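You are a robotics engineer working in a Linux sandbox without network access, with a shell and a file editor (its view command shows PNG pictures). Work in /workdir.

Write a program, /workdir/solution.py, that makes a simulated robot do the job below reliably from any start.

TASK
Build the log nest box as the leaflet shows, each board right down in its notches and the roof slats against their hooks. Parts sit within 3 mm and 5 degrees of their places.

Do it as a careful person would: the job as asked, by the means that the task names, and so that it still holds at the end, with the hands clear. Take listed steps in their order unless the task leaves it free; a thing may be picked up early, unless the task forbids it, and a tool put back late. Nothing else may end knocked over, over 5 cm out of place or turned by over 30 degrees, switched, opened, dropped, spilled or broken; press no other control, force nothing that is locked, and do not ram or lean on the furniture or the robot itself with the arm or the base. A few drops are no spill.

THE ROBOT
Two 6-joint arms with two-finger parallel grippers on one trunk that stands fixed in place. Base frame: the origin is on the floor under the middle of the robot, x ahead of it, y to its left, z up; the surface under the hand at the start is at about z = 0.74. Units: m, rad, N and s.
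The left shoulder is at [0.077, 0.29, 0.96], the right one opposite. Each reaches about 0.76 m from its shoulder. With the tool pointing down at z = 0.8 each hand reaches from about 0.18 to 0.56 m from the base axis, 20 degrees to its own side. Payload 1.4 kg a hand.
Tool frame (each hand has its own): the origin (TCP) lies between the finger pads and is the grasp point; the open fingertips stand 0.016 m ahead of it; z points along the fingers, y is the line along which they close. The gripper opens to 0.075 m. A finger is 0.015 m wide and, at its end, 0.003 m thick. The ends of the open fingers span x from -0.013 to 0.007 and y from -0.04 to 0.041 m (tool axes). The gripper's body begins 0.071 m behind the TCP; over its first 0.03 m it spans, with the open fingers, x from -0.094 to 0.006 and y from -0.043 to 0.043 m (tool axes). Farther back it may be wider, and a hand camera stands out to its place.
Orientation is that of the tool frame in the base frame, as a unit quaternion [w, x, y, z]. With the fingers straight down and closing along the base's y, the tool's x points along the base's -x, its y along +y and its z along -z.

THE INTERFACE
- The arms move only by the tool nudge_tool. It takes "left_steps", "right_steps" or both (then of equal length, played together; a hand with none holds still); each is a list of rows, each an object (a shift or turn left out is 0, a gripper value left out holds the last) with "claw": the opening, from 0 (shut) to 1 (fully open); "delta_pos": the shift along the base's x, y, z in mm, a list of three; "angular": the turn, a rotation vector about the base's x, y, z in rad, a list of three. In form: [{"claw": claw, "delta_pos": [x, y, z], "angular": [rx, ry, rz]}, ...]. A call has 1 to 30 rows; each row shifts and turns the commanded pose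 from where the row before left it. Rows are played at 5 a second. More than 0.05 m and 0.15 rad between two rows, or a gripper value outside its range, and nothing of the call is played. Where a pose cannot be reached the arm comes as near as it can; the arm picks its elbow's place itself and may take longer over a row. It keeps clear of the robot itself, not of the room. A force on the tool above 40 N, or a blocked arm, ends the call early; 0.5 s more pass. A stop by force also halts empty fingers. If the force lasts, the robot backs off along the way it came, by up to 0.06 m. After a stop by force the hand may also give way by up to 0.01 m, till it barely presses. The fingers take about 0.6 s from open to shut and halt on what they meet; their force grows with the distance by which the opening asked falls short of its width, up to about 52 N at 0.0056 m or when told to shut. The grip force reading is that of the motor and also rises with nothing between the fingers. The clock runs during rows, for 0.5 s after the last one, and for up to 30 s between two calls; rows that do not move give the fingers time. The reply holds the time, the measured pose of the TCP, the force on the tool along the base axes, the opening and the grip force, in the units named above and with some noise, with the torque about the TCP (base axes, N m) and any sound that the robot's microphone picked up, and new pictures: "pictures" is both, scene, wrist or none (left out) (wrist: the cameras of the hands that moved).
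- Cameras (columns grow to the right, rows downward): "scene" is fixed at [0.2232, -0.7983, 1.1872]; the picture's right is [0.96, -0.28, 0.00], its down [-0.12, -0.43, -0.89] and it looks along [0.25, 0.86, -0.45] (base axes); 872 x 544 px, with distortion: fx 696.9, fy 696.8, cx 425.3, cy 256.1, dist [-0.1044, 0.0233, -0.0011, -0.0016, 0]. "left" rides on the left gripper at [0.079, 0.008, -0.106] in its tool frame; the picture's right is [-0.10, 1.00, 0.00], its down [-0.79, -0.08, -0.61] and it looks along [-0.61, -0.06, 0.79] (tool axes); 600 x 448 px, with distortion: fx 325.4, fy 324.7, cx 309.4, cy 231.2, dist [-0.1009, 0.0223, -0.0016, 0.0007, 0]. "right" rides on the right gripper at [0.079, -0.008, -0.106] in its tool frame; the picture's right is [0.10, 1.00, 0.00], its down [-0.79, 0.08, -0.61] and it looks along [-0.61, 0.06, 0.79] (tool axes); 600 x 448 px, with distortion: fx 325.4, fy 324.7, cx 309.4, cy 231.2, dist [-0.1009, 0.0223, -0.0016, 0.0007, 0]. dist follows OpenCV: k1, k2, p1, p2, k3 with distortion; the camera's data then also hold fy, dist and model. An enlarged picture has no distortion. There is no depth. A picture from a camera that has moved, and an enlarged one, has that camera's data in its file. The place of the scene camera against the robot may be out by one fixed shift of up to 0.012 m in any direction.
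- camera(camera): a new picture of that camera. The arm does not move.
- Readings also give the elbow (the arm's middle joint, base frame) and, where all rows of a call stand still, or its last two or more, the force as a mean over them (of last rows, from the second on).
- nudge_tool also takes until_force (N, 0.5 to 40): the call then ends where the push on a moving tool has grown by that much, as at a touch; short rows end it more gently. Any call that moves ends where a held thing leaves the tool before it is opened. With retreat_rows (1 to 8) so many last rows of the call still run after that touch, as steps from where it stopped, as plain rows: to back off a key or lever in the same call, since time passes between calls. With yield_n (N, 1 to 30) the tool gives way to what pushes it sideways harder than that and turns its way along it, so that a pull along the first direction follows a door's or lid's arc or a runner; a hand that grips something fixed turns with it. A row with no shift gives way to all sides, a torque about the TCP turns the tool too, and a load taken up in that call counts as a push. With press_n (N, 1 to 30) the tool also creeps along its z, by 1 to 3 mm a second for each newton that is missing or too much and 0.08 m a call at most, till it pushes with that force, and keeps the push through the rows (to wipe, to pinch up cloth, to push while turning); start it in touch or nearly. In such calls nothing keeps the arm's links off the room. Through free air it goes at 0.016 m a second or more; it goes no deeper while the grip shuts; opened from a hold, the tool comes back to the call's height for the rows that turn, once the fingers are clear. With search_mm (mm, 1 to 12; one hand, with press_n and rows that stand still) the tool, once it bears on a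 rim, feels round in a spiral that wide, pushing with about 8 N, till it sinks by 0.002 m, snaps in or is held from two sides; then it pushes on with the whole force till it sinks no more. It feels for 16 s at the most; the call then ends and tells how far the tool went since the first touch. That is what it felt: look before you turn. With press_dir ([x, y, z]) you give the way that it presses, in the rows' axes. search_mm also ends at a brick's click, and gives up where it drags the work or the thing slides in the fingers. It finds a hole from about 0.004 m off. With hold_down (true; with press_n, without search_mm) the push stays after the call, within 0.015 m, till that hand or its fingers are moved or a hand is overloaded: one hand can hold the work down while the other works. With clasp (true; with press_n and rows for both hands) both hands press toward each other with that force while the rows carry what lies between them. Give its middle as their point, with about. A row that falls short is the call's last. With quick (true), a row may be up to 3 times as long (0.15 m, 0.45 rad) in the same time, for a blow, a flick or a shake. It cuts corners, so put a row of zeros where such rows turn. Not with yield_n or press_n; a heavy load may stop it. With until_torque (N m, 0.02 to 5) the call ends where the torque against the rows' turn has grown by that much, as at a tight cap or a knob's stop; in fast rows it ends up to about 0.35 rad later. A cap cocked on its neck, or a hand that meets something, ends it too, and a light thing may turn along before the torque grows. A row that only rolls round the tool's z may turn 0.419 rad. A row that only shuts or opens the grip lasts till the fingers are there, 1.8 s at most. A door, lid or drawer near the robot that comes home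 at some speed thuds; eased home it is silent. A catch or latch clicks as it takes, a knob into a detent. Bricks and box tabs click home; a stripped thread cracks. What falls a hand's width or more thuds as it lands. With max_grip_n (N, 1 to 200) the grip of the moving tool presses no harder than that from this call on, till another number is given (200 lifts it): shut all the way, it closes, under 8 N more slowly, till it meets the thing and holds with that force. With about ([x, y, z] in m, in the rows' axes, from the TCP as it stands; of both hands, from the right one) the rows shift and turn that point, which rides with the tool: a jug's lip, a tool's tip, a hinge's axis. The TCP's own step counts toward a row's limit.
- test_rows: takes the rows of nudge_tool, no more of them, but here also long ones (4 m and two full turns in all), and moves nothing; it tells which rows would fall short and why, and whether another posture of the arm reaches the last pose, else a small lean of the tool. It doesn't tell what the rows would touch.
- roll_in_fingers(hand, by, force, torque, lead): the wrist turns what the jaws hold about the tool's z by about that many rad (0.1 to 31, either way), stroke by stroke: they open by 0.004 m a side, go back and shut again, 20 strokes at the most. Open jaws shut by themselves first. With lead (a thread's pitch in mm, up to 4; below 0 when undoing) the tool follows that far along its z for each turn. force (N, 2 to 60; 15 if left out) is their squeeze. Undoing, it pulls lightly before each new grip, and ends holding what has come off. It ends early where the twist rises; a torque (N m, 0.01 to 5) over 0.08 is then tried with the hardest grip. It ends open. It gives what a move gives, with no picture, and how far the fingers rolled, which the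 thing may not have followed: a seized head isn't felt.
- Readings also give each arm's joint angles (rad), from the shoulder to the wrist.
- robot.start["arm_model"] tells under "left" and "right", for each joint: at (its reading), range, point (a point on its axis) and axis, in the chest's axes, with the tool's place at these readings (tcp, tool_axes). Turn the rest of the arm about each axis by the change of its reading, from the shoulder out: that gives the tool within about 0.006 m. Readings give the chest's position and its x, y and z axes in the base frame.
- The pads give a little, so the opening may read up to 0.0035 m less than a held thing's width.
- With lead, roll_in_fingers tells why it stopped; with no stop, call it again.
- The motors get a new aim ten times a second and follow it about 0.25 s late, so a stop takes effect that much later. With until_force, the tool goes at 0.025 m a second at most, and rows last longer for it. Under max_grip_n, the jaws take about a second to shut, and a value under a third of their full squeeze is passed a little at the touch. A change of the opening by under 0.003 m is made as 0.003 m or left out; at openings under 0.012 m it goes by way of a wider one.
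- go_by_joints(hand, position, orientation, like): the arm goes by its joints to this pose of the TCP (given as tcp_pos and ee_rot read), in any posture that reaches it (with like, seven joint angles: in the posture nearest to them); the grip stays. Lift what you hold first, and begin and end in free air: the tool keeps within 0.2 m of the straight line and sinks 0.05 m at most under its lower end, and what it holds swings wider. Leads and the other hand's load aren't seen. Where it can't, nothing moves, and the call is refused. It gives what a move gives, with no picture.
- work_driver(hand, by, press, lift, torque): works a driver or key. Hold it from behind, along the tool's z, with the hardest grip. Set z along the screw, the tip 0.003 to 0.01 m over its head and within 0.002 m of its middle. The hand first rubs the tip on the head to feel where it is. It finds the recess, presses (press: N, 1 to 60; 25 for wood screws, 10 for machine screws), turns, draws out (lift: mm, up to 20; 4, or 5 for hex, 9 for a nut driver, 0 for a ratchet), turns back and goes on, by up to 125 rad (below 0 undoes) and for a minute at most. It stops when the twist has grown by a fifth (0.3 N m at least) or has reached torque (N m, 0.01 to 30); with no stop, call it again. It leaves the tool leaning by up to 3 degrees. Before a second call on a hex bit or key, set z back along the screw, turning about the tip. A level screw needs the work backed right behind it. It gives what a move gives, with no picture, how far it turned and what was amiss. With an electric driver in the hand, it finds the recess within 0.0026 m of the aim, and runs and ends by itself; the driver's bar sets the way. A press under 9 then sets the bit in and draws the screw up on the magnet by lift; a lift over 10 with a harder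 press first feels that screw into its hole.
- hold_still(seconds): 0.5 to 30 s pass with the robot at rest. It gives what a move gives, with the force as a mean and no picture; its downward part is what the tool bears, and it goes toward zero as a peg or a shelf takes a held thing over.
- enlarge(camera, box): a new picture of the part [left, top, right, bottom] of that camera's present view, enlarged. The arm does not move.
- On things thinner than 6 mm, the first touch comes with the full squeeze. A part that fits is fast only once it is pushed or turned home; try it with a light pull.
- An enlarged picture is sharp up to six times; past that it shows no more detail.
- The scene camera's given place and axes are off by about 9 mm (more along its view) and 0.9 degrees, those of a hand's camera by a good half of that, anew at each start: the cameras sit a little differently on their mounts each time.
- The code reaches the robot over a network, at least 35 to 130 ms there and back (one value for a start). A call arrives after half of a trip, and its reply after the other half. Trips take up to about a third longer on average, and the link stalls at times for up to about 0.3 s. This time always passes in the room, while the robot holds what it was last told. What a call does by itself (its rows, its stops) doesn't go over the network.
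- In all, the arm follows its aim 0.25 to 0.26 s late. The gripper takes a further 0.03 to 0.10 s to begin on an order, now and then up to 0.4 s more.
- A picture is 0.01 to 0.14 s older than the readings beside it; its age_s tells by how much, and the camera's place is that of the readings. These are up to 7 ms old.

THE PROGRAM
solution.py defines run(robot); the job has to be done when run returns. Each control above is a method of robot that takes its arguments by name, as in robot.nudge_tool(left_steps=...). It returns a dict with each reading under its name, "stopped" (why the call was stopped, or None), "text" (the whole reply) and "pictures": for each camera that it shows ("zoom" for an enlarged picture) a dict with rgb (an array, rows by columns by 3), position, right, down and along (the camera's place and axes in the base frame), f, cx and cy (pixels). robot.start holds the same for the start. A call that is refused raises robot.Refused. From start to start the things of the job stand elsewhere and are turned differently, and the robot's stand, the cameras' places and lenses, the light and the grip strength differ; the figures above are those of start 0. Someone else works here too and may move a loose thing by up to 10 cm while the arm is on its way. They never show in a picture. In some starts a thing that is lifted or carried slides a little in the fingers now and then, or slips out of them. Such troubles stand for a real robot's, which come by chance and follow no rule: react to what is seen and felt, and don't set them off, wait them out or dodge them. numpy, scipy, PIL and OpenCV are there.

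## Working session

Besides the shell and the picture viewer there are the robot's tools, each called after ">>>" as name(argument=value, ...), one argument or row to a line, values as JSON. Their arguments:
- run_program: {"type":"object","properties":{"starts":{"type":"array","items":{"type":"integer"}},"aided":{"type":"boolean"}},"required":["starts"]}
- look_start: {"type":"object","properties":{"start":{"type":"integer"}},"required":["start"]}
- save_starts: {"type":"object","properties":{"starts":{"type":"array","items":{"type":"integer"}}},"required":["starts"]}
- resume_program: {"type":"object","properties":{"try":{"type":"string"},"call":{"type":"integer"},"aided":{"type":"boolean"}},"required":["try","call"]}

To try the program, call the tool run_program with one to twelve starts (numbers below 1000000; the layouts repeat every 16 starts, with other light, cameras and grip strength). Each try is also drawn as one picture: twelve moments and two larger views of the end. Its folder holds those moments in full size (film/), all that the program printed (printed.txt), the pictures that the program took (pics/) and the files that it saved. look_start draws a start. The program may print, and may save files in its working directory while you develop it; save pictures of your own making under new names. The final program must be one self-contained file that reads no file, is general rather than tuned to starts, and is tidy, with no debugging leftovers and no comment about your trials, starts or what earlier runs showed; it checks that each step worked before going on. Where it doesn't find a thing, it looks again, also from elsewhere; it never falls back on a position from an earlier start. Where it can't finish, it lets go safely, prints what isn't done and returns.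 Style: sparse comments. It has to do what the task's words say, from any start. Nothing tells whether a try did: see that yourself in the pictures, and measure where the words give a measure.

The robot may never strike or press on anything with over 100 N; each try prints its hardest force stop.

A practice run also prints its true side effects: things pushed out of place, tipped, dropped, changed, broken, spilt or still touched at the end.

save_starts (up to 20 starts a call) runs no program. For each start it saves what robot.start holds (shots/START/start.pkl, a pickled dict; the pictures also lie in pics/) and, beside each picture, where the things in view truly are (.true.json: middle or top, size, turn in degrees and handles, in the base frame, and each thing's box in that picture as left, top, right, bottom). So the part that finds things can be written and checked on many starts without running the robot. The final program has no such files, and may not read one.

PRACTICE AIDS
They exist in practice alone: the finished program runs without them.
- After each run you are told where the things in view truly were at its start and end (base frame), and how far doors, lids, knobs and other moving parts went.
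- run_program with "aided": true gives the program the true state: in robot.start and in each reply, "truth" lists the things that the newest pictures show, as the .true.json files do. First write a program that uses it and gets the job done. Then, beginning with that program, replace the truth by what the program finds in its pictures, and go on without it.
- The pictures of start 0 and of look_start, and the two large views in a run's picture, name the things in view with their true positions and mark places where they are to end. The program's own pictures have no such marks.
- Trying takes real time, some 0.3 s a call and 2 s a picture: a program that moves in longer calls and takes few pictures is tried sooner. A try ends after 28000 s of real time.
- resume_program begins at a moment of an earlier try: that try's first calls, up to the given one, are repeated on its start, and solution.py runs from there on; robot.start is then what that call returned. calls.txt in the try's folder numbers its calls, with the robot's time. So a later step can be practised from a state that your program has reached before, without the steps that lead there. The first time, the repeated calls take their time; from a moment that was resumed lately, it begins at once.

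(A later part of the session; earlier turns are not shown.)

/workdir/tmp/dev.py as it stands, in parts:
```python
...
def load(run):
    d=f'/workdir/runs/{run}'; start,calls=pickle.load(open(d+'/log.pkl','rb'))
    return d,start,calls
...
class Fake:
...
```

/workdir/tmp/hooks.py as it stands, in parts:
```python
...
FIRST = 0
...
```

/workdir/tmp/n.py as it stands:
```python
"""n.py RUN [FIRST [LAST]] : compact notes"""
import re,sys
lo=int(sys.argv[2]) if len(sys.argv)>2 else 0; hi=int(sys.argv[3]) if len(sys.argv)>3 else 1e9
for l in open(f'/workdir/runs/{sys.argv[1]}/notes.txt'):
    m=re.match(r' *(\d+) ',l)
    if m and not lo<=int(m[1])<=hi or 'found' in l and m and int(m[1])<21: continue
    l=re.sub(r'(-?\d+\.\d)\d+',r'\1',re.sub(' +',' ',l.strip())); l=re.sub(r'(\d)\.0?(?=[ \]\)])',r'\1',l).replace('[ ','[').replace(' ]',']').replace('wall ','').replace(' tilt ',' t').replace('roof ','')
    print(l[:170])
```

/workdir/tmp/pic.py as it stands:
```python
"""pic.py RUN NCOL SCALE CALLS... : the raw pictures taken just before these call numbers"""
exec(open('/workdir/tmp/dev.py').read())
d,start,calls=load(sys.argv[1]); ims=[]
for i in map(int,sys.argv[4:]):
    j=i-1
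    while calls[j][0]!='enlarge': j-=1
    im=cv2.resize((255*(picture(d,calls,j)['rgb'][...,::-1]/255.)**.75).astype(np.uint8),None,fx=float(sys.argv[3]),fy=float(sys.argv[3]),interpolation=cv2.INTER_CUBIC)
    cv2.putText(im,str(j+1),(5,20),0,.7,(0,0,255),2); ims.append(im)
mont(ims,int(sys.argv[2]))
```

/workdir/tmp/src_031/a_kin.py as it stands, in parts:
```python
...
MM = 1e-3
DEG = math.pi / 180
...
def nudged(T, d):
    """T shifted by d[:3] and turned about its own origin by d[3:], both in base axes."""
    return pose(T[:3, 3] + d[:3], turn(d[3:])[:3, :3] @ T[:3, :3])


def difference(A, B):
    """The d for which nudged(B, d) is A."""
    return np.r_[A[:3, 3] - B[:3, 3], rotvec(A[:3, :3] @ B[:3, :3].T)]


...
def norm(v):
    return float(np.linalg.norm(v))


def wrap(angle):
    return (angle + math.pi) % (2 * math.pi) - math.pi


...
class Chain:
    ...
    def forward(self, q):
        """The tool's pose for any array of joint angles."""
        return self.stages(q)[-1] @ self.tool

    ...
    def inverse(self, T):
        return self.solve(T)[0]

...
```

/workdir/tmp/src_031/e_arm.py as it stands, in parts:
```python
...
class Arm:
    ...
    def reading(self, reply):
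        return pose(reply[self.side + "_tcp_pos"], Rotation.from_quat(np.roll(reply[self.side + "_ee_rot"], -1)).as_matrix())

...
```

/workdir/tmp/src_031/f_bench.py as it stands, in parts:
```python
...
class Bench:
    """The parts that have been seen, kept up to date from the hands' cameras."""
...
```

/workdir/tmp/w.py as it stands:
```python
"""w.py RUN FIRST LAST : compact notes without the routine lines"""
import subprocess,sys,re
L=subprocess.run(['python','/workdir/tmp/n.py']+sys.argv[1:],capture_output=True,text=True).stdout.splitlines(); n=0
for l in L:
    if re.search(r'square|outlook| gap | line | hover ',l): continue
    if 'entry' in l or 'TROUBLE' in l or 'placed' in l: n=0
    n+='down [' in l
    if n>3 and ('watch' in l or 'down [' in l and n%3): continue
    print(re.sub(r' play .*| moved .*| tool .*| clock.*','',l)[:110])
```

```bash
cd /workdir && cat tmp/tr.py; cat > tmp/tc.py <<'EOF'
"""tc.py RUN FIRST LAST [MIN mm] : what truly changed between pictures"""
exec(open('/workdir/tmp/dev.py').read())
d,start,calls=load(sys.argv[1]); known=[]; m=float(sys.argv[4]) if len(sys.argv)>4 else 2.5
for i in range(0,min(int(sys.argv[3]),len(calls))):
    if calls[i][0]!='enlarge': continue
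    for t in calls[i][2].get('truth',[]):
        c=np.array(t['centre'])*1000; tilt=min(t['tilt'],180-t['tilt'])
        near=[k for k in known if k[0]==t['name'] and norm(k[1]-c)<m and abs(k[2]-tilt)<m and abs(wrap((k[3]-t['yaw'])*DEG))<m*DEG]
        if not near:
            known=[k for k in known if not (k[0]==t['name'] and norm(k[1]-c)<19)]+[(t['name'],c,tilt,t['yaw'])]
            if i+1>=int(sys.argv[2]): print(i+1,t['name'].split()[-1],c.round().astype(int),t['yaw'],t['tilt'])
EOF
python tmp/tc.py 031_start66 278 312; python tmp/pic.py 031_start66 3 0.8 283 288 289 293 297 301
```

```text
"""tr.py RUN NAME CALLS... : truth of things near the floor, in floor axes"""
exec(open('/workdir/tmp/dev.py').read())
d,start,calls=load(sys.argv[1])
for i in map(int,sys.argv[3:]):
    j=i-1
    while 'truth' not in calls[j][2] or not calls[j][2]['truth']: j-=1
    tr=calls[j][2]['truth']; fl=[t for t in tr if 'floor' in t['name']]
    print(i,j,[(t['name'][:9],np.round((np.array(t['centre'])-(fl[0]['centre'] if fl else 0))*1000).astype(int).tolist(),{k:v for k,v in t.items() if k in('turn','turned','tilt','yaw','size')}) for t in tr if sys.argv[2] in t['name']], 'F',[calls[j-1][2].get(s+'_force') for s in ('left','right')])
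278 board [426 -97 908] 172.0 1
282 board [427 -99 896] 172.0 0
288 board [427 -99 879] 172.0 5
288 board [381 -40 845] -98.0 8
292 board [ 430 -101  874] 173.0 1
292 board [382 -42 845] -98.0 1
296 board [ 427 -100  865] 173.0 0
310 board [483 -51 874] 83.0 4
310 board [427 -97 903] 173.0 6
310 board [380 -39 888] -97.0 1
310 board [443   5 828] -7.0 61
310 board [424 -97 862] -7.0 7
```

View /workdir/tmp/a.png

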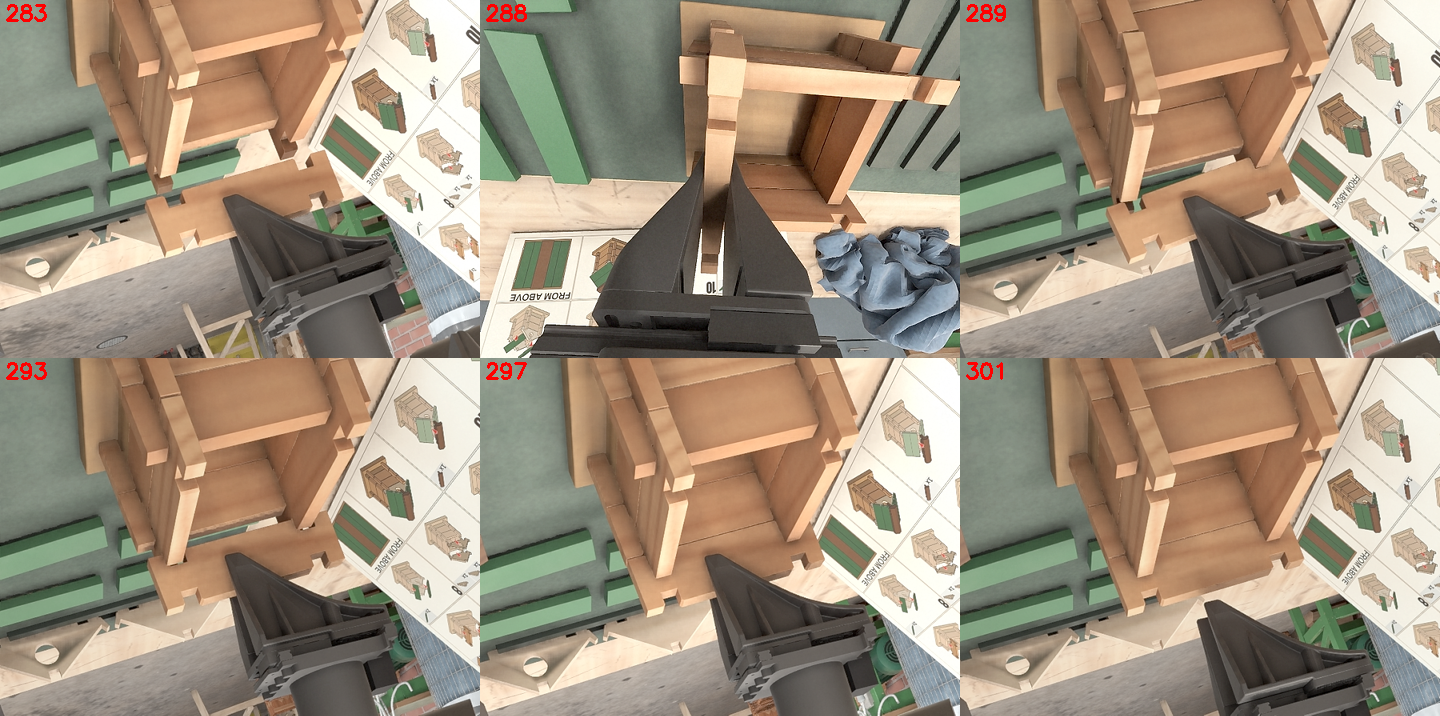

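```bash
cd /workdir && python tmp/w.py 031_start59 150 330 | grep -v "watch True" | cut -c1-120 | head -70; python tmp/tc.py 031_start59 200 275 2
```

```text
158 entry True [-0.3 -0.3 31.4]
162 down [-0 -0.3 0.6] [0.1 -0.1 0.2]
166 placed [0.4 0.3 0.5] [0.4 0 0.1] 0 (483.7 -41.7 749.6 | 82.3 t0.1)
166 choose board 1 0.2
169 take left board (579.7 146.6 769.7 | 173.6 t0)
180 entry True [-0.8 -0.5 31.8]
187 down [0.1 -0 0.4] [0.5 0 0.1]
191 placed [-0.2 0.3 0.5] [-0.3 0 0.1] 0 (483.7 -41.9 749.6 | 82.3 t0.1)
191 choose board 2 0.2
193 take left board (413.7 210.7 769.8 | 173.6 t0)
204 entry True [0.5 1.1 33.8]
210 down [0.2 -0.1 0.5] [-0 -0.1 0]
214 placed [-0.1 -0.4 0.6] [-0 -0 0] 0 (483.6 -42 749.6 | 82.2 t0.1)
214 choose board 2 1.1
216 take left board (589.8 236.3 769.8 | 173.6 t0.1)
228 entry True [1.3 0.5 35.3]
235 down [0.1 -0.4 8.4] [0.1 -0.6 -0.1]
239 down [-0.3 -0.2 0.8] [-0 -0.1 -0]
243 placed [-0.1 0.7 0.9] [0.2 0 -0] 0 (483.6 -42.3 749.5 | 82.2 t0.1)
243 choose board 3 0.2
245 take left board (418.8 255.5 769.8 | 173.5 t0.1)
256 slid board (432.1 -30.5 877.5 | -98.1 t0.5) 18.4 33.7 0.5 [1.2 9.1 -0.7]
256 entry True [3.5 -0.7 33.9]
263 slid board (429.7 -56.8 847.7 | -98 t0.8) 19.2 29.1 0.5 [-2.6 -18.6 -0.9]
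263 down [20.4 -0.3 3.4] [0.4 0.4 -0.2]
267 slid board (427.2 -69.9 850.4 | -98.8 t0.5) 19.9 31.4 0.5 [-2.5 -15.7 -0.4]
267 down [36.9 -1 6.1] [0.3 -0.5 -0.8]
270 refind floor (486.3 -19 749.5 | 80.2 t0.1) 145.1 346.6 0.6 [2.4 22.5 0]
270 refind floor (486.4 -18.6 749.5 | 80.2 t0.1) 146 359 0.6 [2.5 22.9 0]
270 refind floor (486.5 -18.9 749.6 | 80.4 t0.1) 148.5 355.3 0.6 [2.6 22.5 0]
270 refind board (495.9 32.9 825.7 | -9.7 t5.5) 111.1 134.3 0.6 [3.7 21.6 0.3]
270 refind board (488.4 12.1 825.4 | -7.8 t1.4) 24 118 0.6 [-3.7 0.8 0]
270 refind board (484.5 -89.4 826.9 | -7 t3.1) 27.5 42.6 0.6 [6.9 3 1.6]
270 refind board (486.5 -93.3 825.1 | -7.9 t0.4) 21.2 42.2 0.6 [8.9 -0.9 -0]
271 slid board (435.7 -11.3 850.7 | -99.6 t6.2) 20.4 32.4 0.5 [3.4 20.6 0]
271 down [-23.2 -0.1 6.3] [0.2 -6.3 -2]
274 refind floor (481.5 -46 749.5 | 81.9 t0.2) 110.9 371 0.6 [-2.4 -4.6 -0]
274 refind floor (481.4 -47 749.5 | 81.7 t0.2) 104.4 373.2 0.6 [-2.5 -5.7 -0]
274 refind floor (482.3 -45.6 749.4 | 82 t0.5) 123.2 376.8 0.6 [-1.6 -4.2 -0]
274 refind board (494.6 28.4 825.3 | -9.1 t1.3) 99.5 113.9 0.6 [-1.3 -4.7 -0.6]
274 refind board (494 28.6 826.2 | -9.4 t5) 49.9 111.8 0.6 [-1.8 -4.6 0.2]
274 refind board (481.6 -85.3 821.2 | -6.9 t0.8) 37.6 48.1 0.6 [4 7.1 -3.9]
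274 refind board (486.8 -93.9 825.2 | -8 t0.7) 11.8 43.1 0.6 [9.3 -1.3 0]
275 slid board (431.8 -27.3 851.1 | -97.2 t1.8) 16.6 26.1 0.5 [-1.5 -11.7 -1]
279 slid board (434.6 -0.4 850.7 | -97.1 t0.9) 14.3 21 0.6 [2 17.3 0.4]
282 refind floor (483.7 -45.4 749.5 | 83.3 t0.1) 153.6 385.1 0.6 [0 -3.5 -0]
282 refind floor (483.7 -45.4 749.5 | 83.3 t0.1) 153.5 386.2 0.6 [0 -3.5 -0]
282 refind floor (483.1 -46.2 749.6 | 82.9 t0.4) 161.8 393.5 0.6 [-0.6 -4.3 0]
282 refind board (492.3 23.6 824.9 | -7 t2.9) 102.4 114.2 0.6 [-1.5 -3.9 -0.4]
282 refind board (492.9 24.6 825.3 | -7 t0.6) 89.7 115.6 0.6 [-1 -2.9 -0]
282 refind board (478.1 -77.3 827.9 | -7.9 t5.6) 43.8 51 0.6 [0.4 -2.5 0.8]
282 refind board (479.7 -77.6 827.2 | -9.6 t2.5) 28.7 51.9 0.6 [1.9 -2.8 0.2]
283 slid board (433.1 -33.7 848.3 | -97.2 t2.7) 19.1 33.9 0.5 [-0.9 -8.1 -1.3]
283 down [-10.1 0.7 5.3] [-0.3 3.7 0.4]
287 slid board (432.4 -36.3 847.5 | -96.9 t3.3) 19.5 29.3 0.5 [-1.3 -11.2 -1.5]
289 TROUBLE the board would not go down
289 inspect [479.2 -82.7 825.8] right (448 -62.5 932.8 | -33.4 t18.6)
292 refind board (479.2 -79.5 825.3 | -7.2 t1) 62.6 63.5 0.6 [0.1 3.3 -0.5]
292 refind board (478.9 -81.2 825.8 | -5 t3.7) 22.9 63.4 0.6 [-0.1 1.6 -0]
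300 entry True [-1.2 -2.1 31.7]
307 down [1.6 -0.1 26.2] [-0.7 -1.4 0.2]
310 refind board (499.2 25.6 832.6 | -4.5 t10.1) 12.4 38.6 0.6 [6.1 3.2 7.5]
310 refind board (493.8 21.1 825 | -7.4 t1.7) 16.4 34.4 0.6 [0.7 -1.3 0]
311 down [-1 -1.4 26.2] [-0.3 -1.2 0.2]
315 down [-0.8 0.5 26] [-0.3 -0.7 0.3]
327 down [0.5 -0.6 26] [0.5 -1 -0.2]
200 board [479   8 871] -9.0 1
203 board [478   8 858] -8.0 0
209 board [478   6 825] -8.0 0
223 board [463 -95 871] -8.0 1
227 board [464 -96 859] -8.0 0
234 board [463 -97 833] -8.0 1
238 board [463 -97 825] -8.0 0
252 board [423 -34 892] -98.0 0
255 board [418 -40 876] -98.0 2
262 board [419 -39 846] -98.0 2
262 board [463 -97 825] -8.0 2
266 board [478   7 785] -8.0 2
266 board [419 -35 807] -99.0 2
266 board [479   9 825] -9.0 2
266 board [463 -95 785] -8.0 2
266 board [420 -34 847] -99.0 2
266 board [463 -94 827] -9.0 3
270 floor [472 -25 767] -101.0 0
270 board [524 -32 810] 80.0 4
270 board [482  27 786] -11.0 6
270 board [422 -13 811] -100.0 5
270 board [483  31 826] -11.0 5
270 board [463 -76 785] -10.0 0
270 board [423  -9 851] -100.0 5
270 board [465 -71 835] -11.0 6
274 board [524 -34 805] 80.0 0
274 board [482  26 785] -10.0 0
274 board [421 -16 805] -100.0 0
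274 board [482  26 825] -10.0 1
274 board [420 -16 853] -98.0 2
274 board [464 -76 827] -10.0 2
```

```bash
cd /workdir && grep -E " slid " runs/031_start*/notes.txt | grep -v start59 | tr -s ' ' | sed 's/runs.031_start//; s/.notes.txt//; s/(.*)//' | cut -c1-120; grep -c refind runs/031*/notes.txt | sed 's/runs.031_start//; s/.notes.txt//' | tr '\n' ' '; python tmp/w.py 031_start65 330 520 | grep -v "watch True" | cut -c1-120 | head -50
```

```text
58:328 slid gable  53.82 101.99 0.50 [-0.05 2.54 -4.42]
65:101 slid wall board  23.65 37.22 0.61 [-0.74 10.04 -0.62]
66:160 slid wall board  16.42 26.95 0.66 [ 3.22 23.29 0.2 ]
67:257 slid wall board  16.62 30.80 0.61 [ -1.13 -34.7 -1.21]
67:261 slid wall board  17.90 36.82 0.54 [ -2.09 -62.96 -0.97]
56:21 57:4 58:13 59:101 60:0 61:3 62:6 63:8 64:22 65:27 66:68 67:12 330 down [1.2 0.2 0.1] [0.1 -0 -0.1]
334 placed [1.1 1.3 0.2] [-0 -0 -0.2] 0 (442 -10 749.6 | -86.5 t0.1)
334 choose slat 6 4.4
337 take left slat (332.5 -192.1 754.3 | 3.4 t0.1)
349 entry True [-5.9 6.9 32.6]
356 down [-1.2 -2.5 5.5] [0.1 -0.3 -0.4]
360 down [1.6 -2.8 5.2] [0.1 -0.5 0.1]
364 down [1.9 -4.2 5.1] [0 -0.5 -0.2]
366 REACH row 4 (row 4: joint 4 at its end (1 is at the shoulder); short by 0 m and 0 rad)
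368 placed [-3 -0 1.3] [0 0.2 0.1] 0 (442 -9.5 749.6 | -86.5 t0.1)
368 choose slat 7 6.1
370 take right slat (510.5 -283.8 754.3 | 26.8 t0.1)
381 take left slat (379.9 174 937.9 | 80.6 t37.1)
386 TROUBLE the fingers missed the slat
393 entry True [0.7 -0.4 36]
397 down [2.7 1.3 0.7] [0.2 -0.3 0.5]
401 down [4.4 0.8 2.9] [-0 -1.5 -0.4]
405 down [1.1 1.4 3.9] [0.5 -0.4 -0]
409 placed [0.1 1.3 0.2] [0 -0.1 -0.2] 0 (441.8 -9.8 749.6 | -86.4 t0.1)
409 choose slat 7 6.1
411 take right slat (337.4 -272.2 754.1 | 3.4 t0.1)
421 take left slat (342 -124.3 960.4 | -84.5 t12.9)
426 TROUBLE the fingers missed the slat
432 take left slat (451.7 243.7 991.2 | -61.2 t44.2)
437 TROUBLE the fingers missed the slat
442 take left slat (353.7 -142.8 953 | -57.8 t22)
447 TROUBLE the fingers missed the slat
453 take left slat (328.1 -117 905.6 | -59.5 t14.2)
458 TROUBLE the fingers missed the slat
464 take left slat (468.9 -146.9 922.7 | -64.5 t47.1)
469 TROUBLE the fingers missed the slat
475 take left slat (374.4 -145.8 940.2 | -83.8 t21.9)
480 TROUBLE the fingers missed the slat
481 refind floor (441.3 -7.1 749.6 | -86.1 t0.1) 60.7 94.6 0.6 [-0.7 2.8 0]
481 refind floor (441.3 -7.1 749.6 | -86.1 t0.1) 60.8 94.6 0.6 [-0.7 2.9 0]
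481 refind floor (441.6 -7 749.6 | -86.3 t0.1) 60.5 94.6 0.6 [-0.4 2.9 -0]
481 refind slat (446.1 -61.7 894 | 3.7 t36.3) 37.8 42 0.6 [0 0.3 0.3]
481 refind slat (446 -61.9 893.7 | 3.8 t34.3) 21.1 27.6 0.6 [-0 0.1 0]
486 take left slat (435.5 158.1 1060.2 | -55.3 t49)
491 TROUBLE the fingers missed the slat
497 take left slat (463.3 210.8 1038 | -68.4 t44.7)
502 TROUBLE the fingers missed the slat
508 take left slat (482.1 178.1 976.1 | -69.1 t37.7)
513 TROUBLE the fingers missed the slat
518 REACH row 13 (row 13: joint 4 at its end (1 is at the shoulder); short by 0 m and 0 rad)
518 TROUBLE the left arm was stopped: out of reach
```

```bash
cd /workdir && python tmp/n.py 031_start65 366 560 | grep -E " gap |take" | cut -c1-170; python tmp/pic.py 031_start65 3 0.8 381 421 432 442 453 475; cat tmp/t68.py
```

```text
370 take right slat (510.5 -283.8 754.3 | 26.8 t0.1) tool (454.5 -312.1 768.6 | -153.2 t30.1) moved [-0 -0 -0]
374 gap 36.6 [3.8 0 4.5] [-0.1 0.2 -0]
381 take left slat (379.9 174 937.9 | 80.6 t37.1) tool (378.8 210.1 964.1 | 57.5 t35.4) moved [0.1 -0.1 -0]
384 gap 56.1 [-0.3 2.7 -0.6] [0.3 -3.3 2.8]
411 take right slat (337.4 -272.2 754.1 | 3.4 t0.1) tool (400.1 -268.5 768 | -176.6 t19.9) moved [-0 0 0]
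415 gap 37 [1.2 -0.2 0.7] [-0 -0 0]
421 take left slat (342 -124.3 960.4 | -84.5 t12.9) tool (332.9 -57.5 967 | 82.3 t52.2) moved [-0.5 0 1.2]
424 gap 56.1 [-3.5 3.9 -0.1] [0.6 -3.5 2.5]
432 take left slat (451.7 243.7 991.2 | -61.2 t44.2) tool (424.3 274.4 1008.1 | 86.3 t51.6) moved [-0.5 -0.7 1.6]
435 gap 56.1 [-1.4 1.6 2.6] [1 -3.2 2.1]
442 take left slat (353.7 -142.8 953 | -57.8 t22) tool (317.6 -92.6 980.6 | 107.6 t35.6) moved [-0.3 -0.3 0.5]
445 gap 56.1 [-2.4 0.1 2.8] [0.7 -2.5 3.1]
453 take left slat (328.1 -117 905.6 | -59.5 t14.2) tool (291.4 -61.1 915.8 | 105.9 t49.6) moved [-0.1 -0.3 1.6]
456 gap 56.1 [-2.8 1.3 2.6] [0.5 -3 3]
464 take left slat (468.9 -146.9 922.7 | -64.5 t47.1) tool (433.8 -94.7 947.7 | 82.7 t49.6) moved [0 0.1 0]
467 gap 56.1 [-1.8 -1.9 3.7] [1.3 -3 2.8]
475 take left slat (374.4 -145.8 940.2 | -83.8 t21.9) tool (364.5 -86 970.4 | 83.8 t32.7) moved [-0.1 0.3 -0.6]
478 gap 56.1 [-6.5 6.3 1.9] [0.6 -4.2 2.7]
486 take left slat (435.5 158.1 1060.2 | -55.3 t49) tool (406.4 183.1 1082.9 | 92.4 t46.3) moved [-0.6 0.2 -0.4]
489 gap 56.1 [-3.6 0.8 2] [1 -3.3 2.6]
497 take left slat (463.3 210.8 1038 | -68.4 t44.7) tool (440.3 243.9 1056.9 | 79.7 t49.3) moved [-0.3 -0.8 0.9]
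500 gap 56.1 [-1.7 0.6 2.4] [1.2 -3 2.5]
508 take left slat (482.1 178.1 976.1 | -69.1 t37.7) tool (459.3 214.7 987.6 | 79 t55.6) moved [0.1 -0.3 0.1]
511 gap 56.1 [-1.2 1.3 2.7] [0.8 -2.8 2.4]
523 take left slat (332.7 -121.3 938.3 | -65.1 t29.7) tool (303.8 -70.7 972.8 | 97.9 t31.3) moved [-0 0 0]
526 gap 37 [-1.1 1.2 -1.7] [-0 -0.2 -0.1]
552 take right ridge (586.5 -61.8 745.7 | 87.4 t60.1) tool (597.4 -133 783.5 | -71.3 t46.9) moved [-0 -0 0]
556 gap 10.6 [1 1.7 -0.8] [-0.2 -0 0.2]
exec(open('/workdir/tmp/ep.py').read())
ims=[]
def hook(J,arm,view,i,truth):
    if i not in (216,219): return
    B=J.bench; part=B.other(arm).held; others=B.surroundings(view); before=B.belief.P; start=part.T; out=[]; t=time.time()
    for k in range(16):
        B.belief.P=before.copy(); spread=scatter((6,.5,6),(1,5,1)); B.belief.blur(part,spread)
        part.T=part.parent.T@nudged(part.local,RANDOM.multivariate_normal(np.zeros(6),spread))
        B.align(view,[part],others if k%2 else others[-1:],False); B.fit(view,[part],others)
        due,shown=np.sum(Edges(view,[part],others).tally(),1)
        out.append((shown-.6*due,k%2,shown,due,purity(view,[part],others),difference(inv(start)@part.T,np.eye(4))/np.repeat([MM,DEG],3)))
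        B.belief.refresh()
    B.belief.P=before
    for o in sorted(out,key=lambda o:-o[0])[:10]: show(*o)
    print(time.time()-t)
episode('028_start43',212,hook)
```

View /workdir/tmp/a.png

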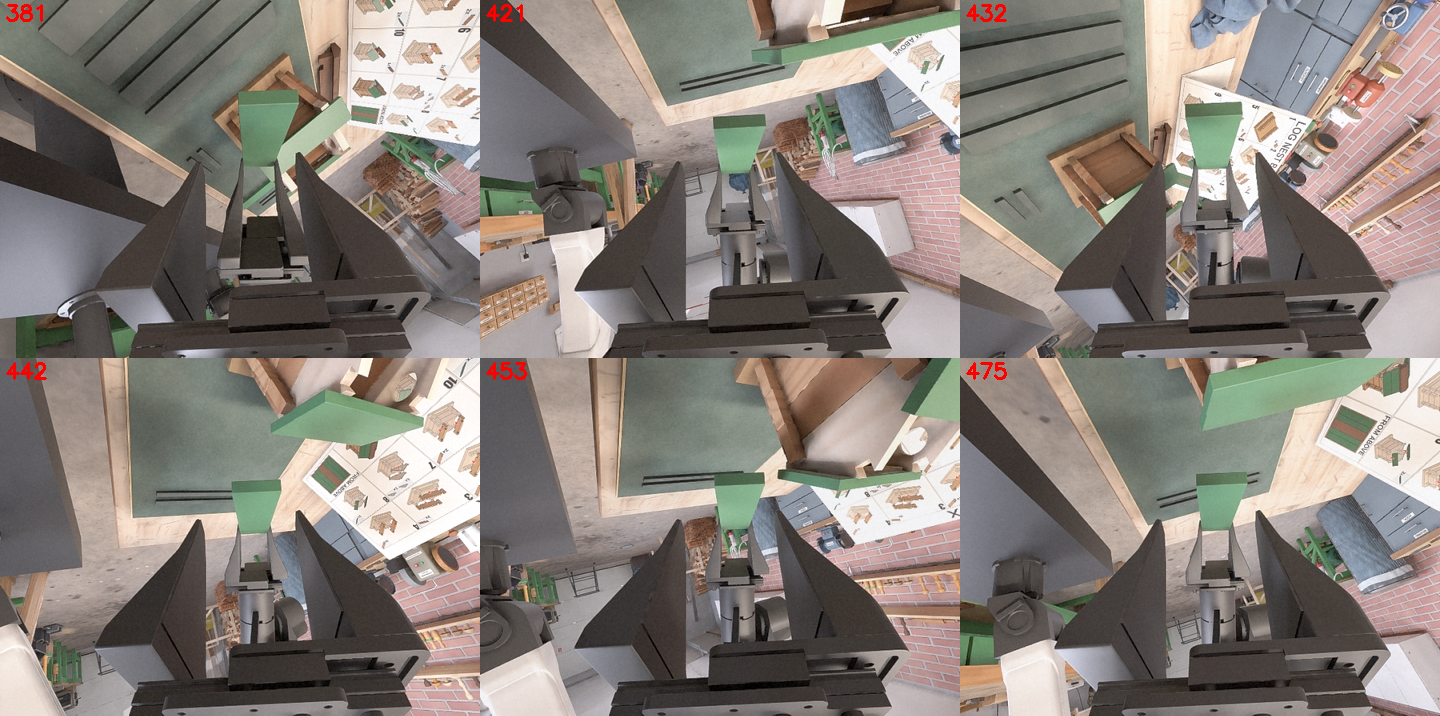

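```bash
cd /workdir && cat > tmp/t71.py <<'EOF'
exec(open('/workdir/tmp/dev.py').read())
def lagged(run):
    d,start,calls=load(run); B=Bench(Fake(start)); out=[]
    for i,c in enumerate(calls):
        if c[0]!='nudge_tool' or isinstance(c[2],str): continue
        arm=B.arms['right_steps' in c[1]]
        for r in c[1][arm.side+'_steps']: arm.command=nudged(arm.command,np.r_[np.array(r['delta_pos'])*MM,r['angular']])
        read=arm.reading(c[2])
        if c[2]['stopped'] or 'out of reach' in c[2]['text']: arm.command=read; continue
        out.append((i+1,arm.side,arm.chain.inverse(arm.command),arm.chain.inverse(read),c[2]))
    return out,B
if __name__=='__main__':
    out,B=lagged('031_start65'); print(B.arms[0].chain.low,B.arms[0].chain.high)
    for i,s,qc,q,r in out:
        if i in (380,384,420,424,431,435,441,445,452,456,522,525): print(i,s,q,(qc-q)/DEG,r[s+'_force'],r[s+'_torque'])
    print([r['text'][:300] for i,s,qc,q,r in out if i==424])
    for run in sorted(glob.glob('/workdir/runs/031*')+glob.glob('/workdir/runs/028*')):
        out,B=lagged(run.split('/')[-1])
        bad=[(i,s[0],q,(qc-q)/DEG) for i,s,qc,q,r in out if abs(qc-q)[3:].max()>3*DEG]
        if bad and '65' not in run: print(run[-11:],len(bad),*bad[0])
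EOF
OMP_NUM_THREADS=1 python tmp/t71.py
```

```text
[-2.58 -1.54  0.03 -1.54  0.03 -2.06] [3.02 2.06 3.05 1.54 3.11 2.06]
380 left [ 0.14 -0.41  2.12  0.94  1.17 -1.77] [-2.29  5.39 -1.39 -1.37 -5.03 -6.68] [4.0, -0.6, 2.8] [0.0, 0.02, 0.03]
384 left [ 0.24 -0.29  2.23  0.68  1.2  -1.69] [-2.58  5.23 -2.31 -0.58 -5.43 -6.22] [0.6, 0.0, -0.1] [0.01, -0.03, 0.05]
420 left [ 0.89 -0.11  2.03  0.33  1.3  -0.52] [-2.47  1.78  2.44 -6.79 -4.54 -3.75] [1.0, 0.2, 2.0] [0.07, 0.04, -0.06]
424 left [ 0.93  0.07  1.99  0.18  1.32 -0.5 ] [-2.6   2.23  1.28 -6.75 -4.8  -3.98] [-0.8, -0.1, -1.0] [-0.02, -0.01, 0.02]
431 left [ 0.03 -0.62  2.26  0.57  1.34 -1.27] [-1.55  3.61  1.39 -5.26 -5.06 -3.93] [-0.8, 1.6, 2.0] [0.01, 0.1, -0.09]
435 left [ 0.13 -0.43  2.33  0.3   1.41 -1.22] [-2.11  3.83  0.42 -4.58 -5.64 -4.31] [0.0, -0.3, 0.1] [-0.03, 0.01, 0.0]
441 left [ 1.21  0.31  1.32  0.96  1.9  -0.01] [-2.   -1.    5.3  -8.75 -1.73 -6.26] [-1.3, 7.2, -3.1] [-0.06, -0.06, -0.04]
445 left [ 1.16  0.41  1.36  0.78  1.88 -0.07] [-1.78 -0.54  4.48 -8.07 -2.04 -6.1 ] [2.2, -4.2, 2.1] [0.05, 0.09, -0.02]
452 left [ 1.25 -0.09  2.18  0.21  1.92  0.01] [-2.87  1.51  3.59 -9.39 -3.05 -6.53] [-1.1, -0.1, 1.6] [0.09, 0.04, 0.04]
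456 left [ 1.17  0.11  2.12  0.05  1.86 -0.05] [-2.26  1.73  3.07 -9.39 -2.8  -6.07] [0.4, -1.5, 0.1] [0.0, 0.01, 0.01]
522 left [ 1.2   0.26  1.45  0.89  1.87 -0.27] [ 0.06  1.01 -1.13  0.42 -0.24  0.43] [-0.4, 5.0, -2.8] [-0.04, 0.02, -0.1]
525 left [ 1.17  0.35  1.5   0.75  1.85 -0.29] [-0.2   0.53 -0.46 -0.08 -0.61 -0.01] [-1.1, 2.4, -0.8] [0.01, 0.02, 0.05]
['clock: 605.3\nleft_tcp_pos: [0.3117, -0.0707, 0.9813]\nleft_ee_rot: [0.398, 0.626, 0.64, -0.202]\nleft_force: [-0.8, -0.1, -1.0]\nleft_torque: [-0.02, -0.01, 0.02]\nleft_finger_gap: 0.0561\nleft_grip_force: 0.2\nleft_joint angles: [0.929, 0.072, 0.0, 1.988, 0.182, 1.321, -0.499]\nleft_elbow: [0.083, 0.2691,']
028_start43 3 55 l [0.91 0.99 1.08 0.54 1.79 0.3 ] [ 0.12  1.28  1.68 -3.25  0.09  0.38]
028_start48 1 348 r [0.18 0.56 1.93 0.41 1.61 0.12] [ 0.1   2.36  2.1  -4.12  0.48 -0.01]
028_start49 4 86 r [0.65 0.67 1.63 0.6  1.8  0.56] [-0.22  2.24  1.17 -3.05 -0.01 -0.19]
028_start50 1 133 l [0.89 0.93 1.1  0.83 1.65 0.31] [-0.26  1.05  1.79 -3.02 -0.52 -0.39]
028_start51 1 26 l [ 0.29  1.01  1.17  0.83  1.26 -1.15] [ 0.07  1.73  0.72 -3.1   0.04 -0.62]
028_start52 1 88 l [ 0.93  0.84  1.26  0.92  1.42 -1.08] [ 0.    2.11  2.53 -4.28 -0.31  0.29]
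028_start55 4 151 r [ 0.81  0.48  2.27 -0.36  2.14  0.61] [-0.08  3.93 -0.45 -3.14  0.61  1.14]
031_start58 1 78 l [0.71 0.98 1.03 1.11 1.56 0.68] [ 0.04  1.38  2.5  -3.65 -0.05 -0.32]
031_start59 22 268 l [ 0.62  0.7   1.29  0.94  1.24 -1.09] [-1.07 -0.71  0.89  1.3   3.09  0.45]
031_start61 1 39 l [0.88 0.93 1.2  0.58 1.86 0.64] [-0.03  1.32  1.66 -3.22  0.05  0.03]
031_start64 2 302 l [ 0.42  0.9   0.73  1.47  0.7  -1.67] [-0.05 -0.8   1.67  3.4  -0.38 -0.8 ]
031_start66 3 338 r [ 0.47  0.31  2.04  0.8   1.45 -1.9 ] [ 0.67  0.89  0.84  0.26 -1.85 -3.13]
031_start67 2 251 l [ 0.94  0.86  1.13  1.35  1.77 -0.63] [-0.45  1.68  1.42 -3.01 -0.08 -0.36]
```

```bash
cd /workdir && cat > tmp/t72.py <<'EOF'
__name__='x'
exec(open('/workdir/tmp/t71.py').read())
import re
seen=0
for run in sorted(glob.glob('/workdir/runs/03[1]*')+glob.glob('/workdir/runs/02[3678]*')):
    run=run.split('/')[-1]
    try: d,start,calls=load(run)
    except Exception: continue
    B=Bench(Fake(start)); n=0
    for i,c in enumerate(calls):
        if c[0]!='nudge_tool' or isinstance(c[2],str): continue
        arm=B.arms['right_steps' in c[1]]; P=[]
        for r in c[1][arm.side+'_steps']: arm.command=nudged(arm.command,np.r_[np.array(r['delta_pos'])*MM,r['angular']]); P.append(arm.command)
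        read=arm.reading(c[2])
        if c[2]['stopped'] or 'out of reach' in c[2]['text']:
            n+=1
            if n<3 and seen<22: 
                seen+=1; t=[l for l in c[2]['text'].split('\n') if 'reach' in l or 'topped' in l]
                print(run,i+1,len(P),c[2]['stopped'],difference(arm.command,read)/np.repeat([MM,DEG],3),'|',' '.join(t)[:330 if seen<3 or '65' in run else 150])
            arm.command=read
EOF
OMP_NUM_THREADS=1 python tmp/t72.py
```

```text
026_start40 197 16 stopped in row 4 (left hand): the held thing left the tool; the commanded pose is now the measured one [ -9.18 130.33   9.69   1.3    1.23 -81.42] | stopped in row 4 (left hand): the held thing left the tool; the commanded pose is now the measured one
026_start43 151 4 stopped in row 4 (left hand): the held thing left the tool; the commanded pose is now the measured one [ 1.92  2.12  1.09  0.2  -0.33  0.32] | stopped in row 4 (left hand): the held thing left the tool; the commanded pose is now the measured one
026_start43 364 5 None [-7.81  2.18 13.24 -0.17  0.9  -0.34] | right hand out of reach, approached as far as the arm can: row 5 (row 5: joint 4 at its end (1 is at the shoulder); short by 0.012 m and 0.017 rad)
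026_start44 270 4 stopped in row 4 (right hand): the held thing left the tool; the commanded pose is now the measured one [ 3.07  0.31  5.94  0.15 -0.48 -0.11] | stopped in row 4 (right hand): the held thing left the tool; the commanded pose is now the measured one
026_start44 377 5 stopped in row 5 (right hand): the held thing left the tool; the commanded pose is now the measured one [ 0.72  1.48  1.62  0.3  -0.4   0.17] | stopped in row 5 (right hand): the held thing left the tool; the commanded pose is now the measured one
027_start43 367 4 stopped in row 4 (right hand): the held thing left the tool; the commanded pose is now the measured one [ 1.4  -0.15  3.13 -0.19 -0.57  0.01] | stopped in row 4 (right hand): the held thing left the tool; the commanded pose is now the measured one
028_start46 61 5 stopped in row 5 (left hand): the force on the tool passed its limit at 40 N (the readings are from after the stop); the commanded pose is now the measured one [ 0.2  -1.2  -9.2  -0.32 -0.18 -0.02] | stopped in row 5 (left hand): the force on the tool passed its limit at 40 N (the readings are from after the stop); the commanded pose is now the mea
028_start49 245 4 stopped in row 4 (left hand): the held thing left the tool; the commanded pose is now the measured one [ 1.9  -0.62  5.62  0.03 -0.62 -0.08] | stopped in row 4 (left hand): the held thing left the tool; the commanded pose is now the measured one
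028_start55 571 4 stopped in row 4 (left hand): the held thing left the tool; the commanded pose is now the measured one [-1.1   0.78  6.21 -0.07 -0.41  0.08] | stopped in row 4 (left hand): the held thing left the tool; the commanded pose is now the measured one
031_start57 428 4 stopped in row 4 (right hand): the held thing left the tool; the commanded pose is now the measured one [ 3.25 -1.48  4.24 -0.19 -0.27 -0.44] | stopped in row 4 (right hand): the held thing left the tool; the commanded pose is now the measured one
031_start57 440 11 None [-3.01 -6.95  5.57 -0.47 -0.7  -0.72] | left hand out of reach, approached as far as the arm can: row 11 (row 11: the arm would meet the other arm; short by 0.004 m and 0.017 rad)
031_start62 428 9 stopped in row 5 (right hand): the held thing left the tool; the commanded pose is now the measured one [ 54.87 105.16  75.78  19.07  -0.26   1.73] | stopped in row 5 (right hand): the held thing left the tool; the commanded pose is now the measured one
031_start64 438 4 None [  1.4   -0.93 -20.94  -0.05  -0.3   -0.09] | right hand out of reach, approached as far as the arm can: row 3 (row 3: the arm would meet the robot's body; short by 0.009 m and 0.0 rad)
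031_start64 439 3 None [  1.09  -0.83 -32.    -0.05  -0.3   -0.05] | right hand out of reach, approached as far as the arm can: row 1 (row 1: the arm would meet the robot's body; short by 0.01 m and 0.0 rad)
031_start65 366 5 None [-13.79  16.07  21.88   1.49   4.94  -0.13] | left hand out of reach, approached as far as the arm can: row 4 (row 4: joint 4 at its end (1 is at the shoulder); short by 0.007 m and 0.0 rad)
031_start65 518 17 None [ 40.23 -77.12  -4.3    2.36  -8.72 -29.42] | left hand out of reach, approached as far as the arm can: row 13 (row 13: joint 4 at its end (1 is at the shoulder); short by 0.013 m and 0.07 rad)
```

```bash
cd /workdir && OMP_NUM_THREADS=1 python - <<'EOF'
__name__='x'
exec(open('/workdir/tmp/t71.py').read())
out,B=lagged('031_start65')
for i,s,qc,q,r in out:
    if s=='left' and 340<i<382: print(i,qc,(qc-q)/DEG,r[s+'_force'], difference(B.arms[0].chain.forward(qc),B.arms[0].chain.forward(q))/np.repeat([MM,DEG],3))
EOF
```

```text
341 [ 1.3   1.25  0.79  0.95  1.92 -1.85] [-0.25  0.27  0.43 -0.49  0.16 -0.37] [1.1, -3.0, 1.0] [ 2.33  1.97 -4.09  0.38 -0.11 -0.07]
342 [ 1.3   1.2   0.71  1.08  1.92 -1.85] [-0.21 -0.95  0.6  -0.35  0.32 -0.16] [2.4, -11.2, -1.7] [ 2.9  -0.07  6.7  -0.53 -0.5   0.1 ]
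343 [0.3  0.96 0.75 1.53 0.9  0.14] [-0.28  0.61 -0.02  4.94 -0.81 -0.03] [-2.0, -0.4, -1.8] [-15.86   5.36   1.73   0.89   5.5    0.29]
347 [0.32 0.92 0.86 1.47 0.91 0.17] [-0.02  0.04 -0.69  1.63 -0.23  0.14] [4.9, -1.1, 0.5] [-3.17  0.54  4.35  0.13  1.08  0.15]
350 [0.33 0.98 0.75 1.51 0.9  0.17] [-0.12  0.66 -0.73  4.44 -0.4  -0.12] [-7.8, 1.3, -2.1] [-12.32   4.35   2.81   1.02   4.2    0.06]
351 [0.33 0.92 0.88 1.45 0.91 0.18] [-0.21 -0.11 -1.15  1.1  -0.22 -0.11] [7.1, -1.9, 0.5] [ 1.    0.87  6.11 -0.29 -0.14  0.15]
352 [0.33 0.99 0.74 1.5  0.9  0.17] [-0.2   0.46 -0.81  3.38 -0.44 -0.05] [-7.1, 2.1, -3.0] [-8.26  3.44  3.56  0.56  2.97  0.19]
353 [0.33 0.94 0.84 1.46 0.91 0.18] [-0.34 -0.11 -1.4   1.22 -0.21 -0.09] [-4.7, 2.4, -1.6] [ 1.9   1.55  7.12 -0.32 -0.25  0.29]
354 [0.36 1.01 0.79 1.4  0.9  0.21] [-0.07  0.49 -0.06 -0.5  -0.46  0.25] [-6.4, 3.1, -1.3] [ 1.39 -1.19 -2.9  -0.39  0.24  0.3 ]
357 [0.34 1.02 0.72 1.49 0.9  0.19] [-0.32  1.09 -1.98  3.2  -0.7  -0.55] [1.6, -2.0, -0.8] [-4.22  2.81  3.   -0.02  2.11 -0.07]
358 [0.36 1.03 0.75 1.42 0.89 0.22] [ 0.1   0.89 -0.75  0.15 -0.64  0.14] [-1.0, 0.4, -0.3] [ 0.21 -2.46 -2.54 -0.46  0.57  0.05]
361 [0.34 1.03 0.7  1.5  0.89 0.19] [-0.38  0.82 -2.31  3.93 -0.56 -0.62] [-0.5, -0.6, -1.5] [-5.01  4.04  6.53  0.14  2.13 -0.06]
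362 [0.36 1.04 0.74 1.43 0.89 0.22] [ 0.07  0.88 -0.44  0.28 -0.71  0.14] [-1.6, 0.4, -0.3] [-1.07 -1.93 -3.28 -0.38  1.    0.08]
365 [0.36 1.04 0.74 1.43 0.89 0.22] [ 0.13  0.27  0.33  0.06 -0.58  0.35] [-2.1, 1.7, -0.5] [-2.37 -1.73 -1.78 -0.22  1.02  0.18]
377 [-0.91  0.05  1.81  1.23  1.58 -0.18] [ 3.04 -3.34  4.19 -5.21 -1.08 -0.33] [0.6, 1.7, 2.0] [15.31 -6.82 -5.66  2.88 -3.43 -3.38]
380 [ 0.1  -0.32  2.09  0.92  1.08 -1.89] [-2.29  5.39 -1.39 -1.37 -5.03 -6.68] [4.0, -0.6, 2.8] [18.29 -6.36 -8.76 -1.75 -0.05 -5.36]
```

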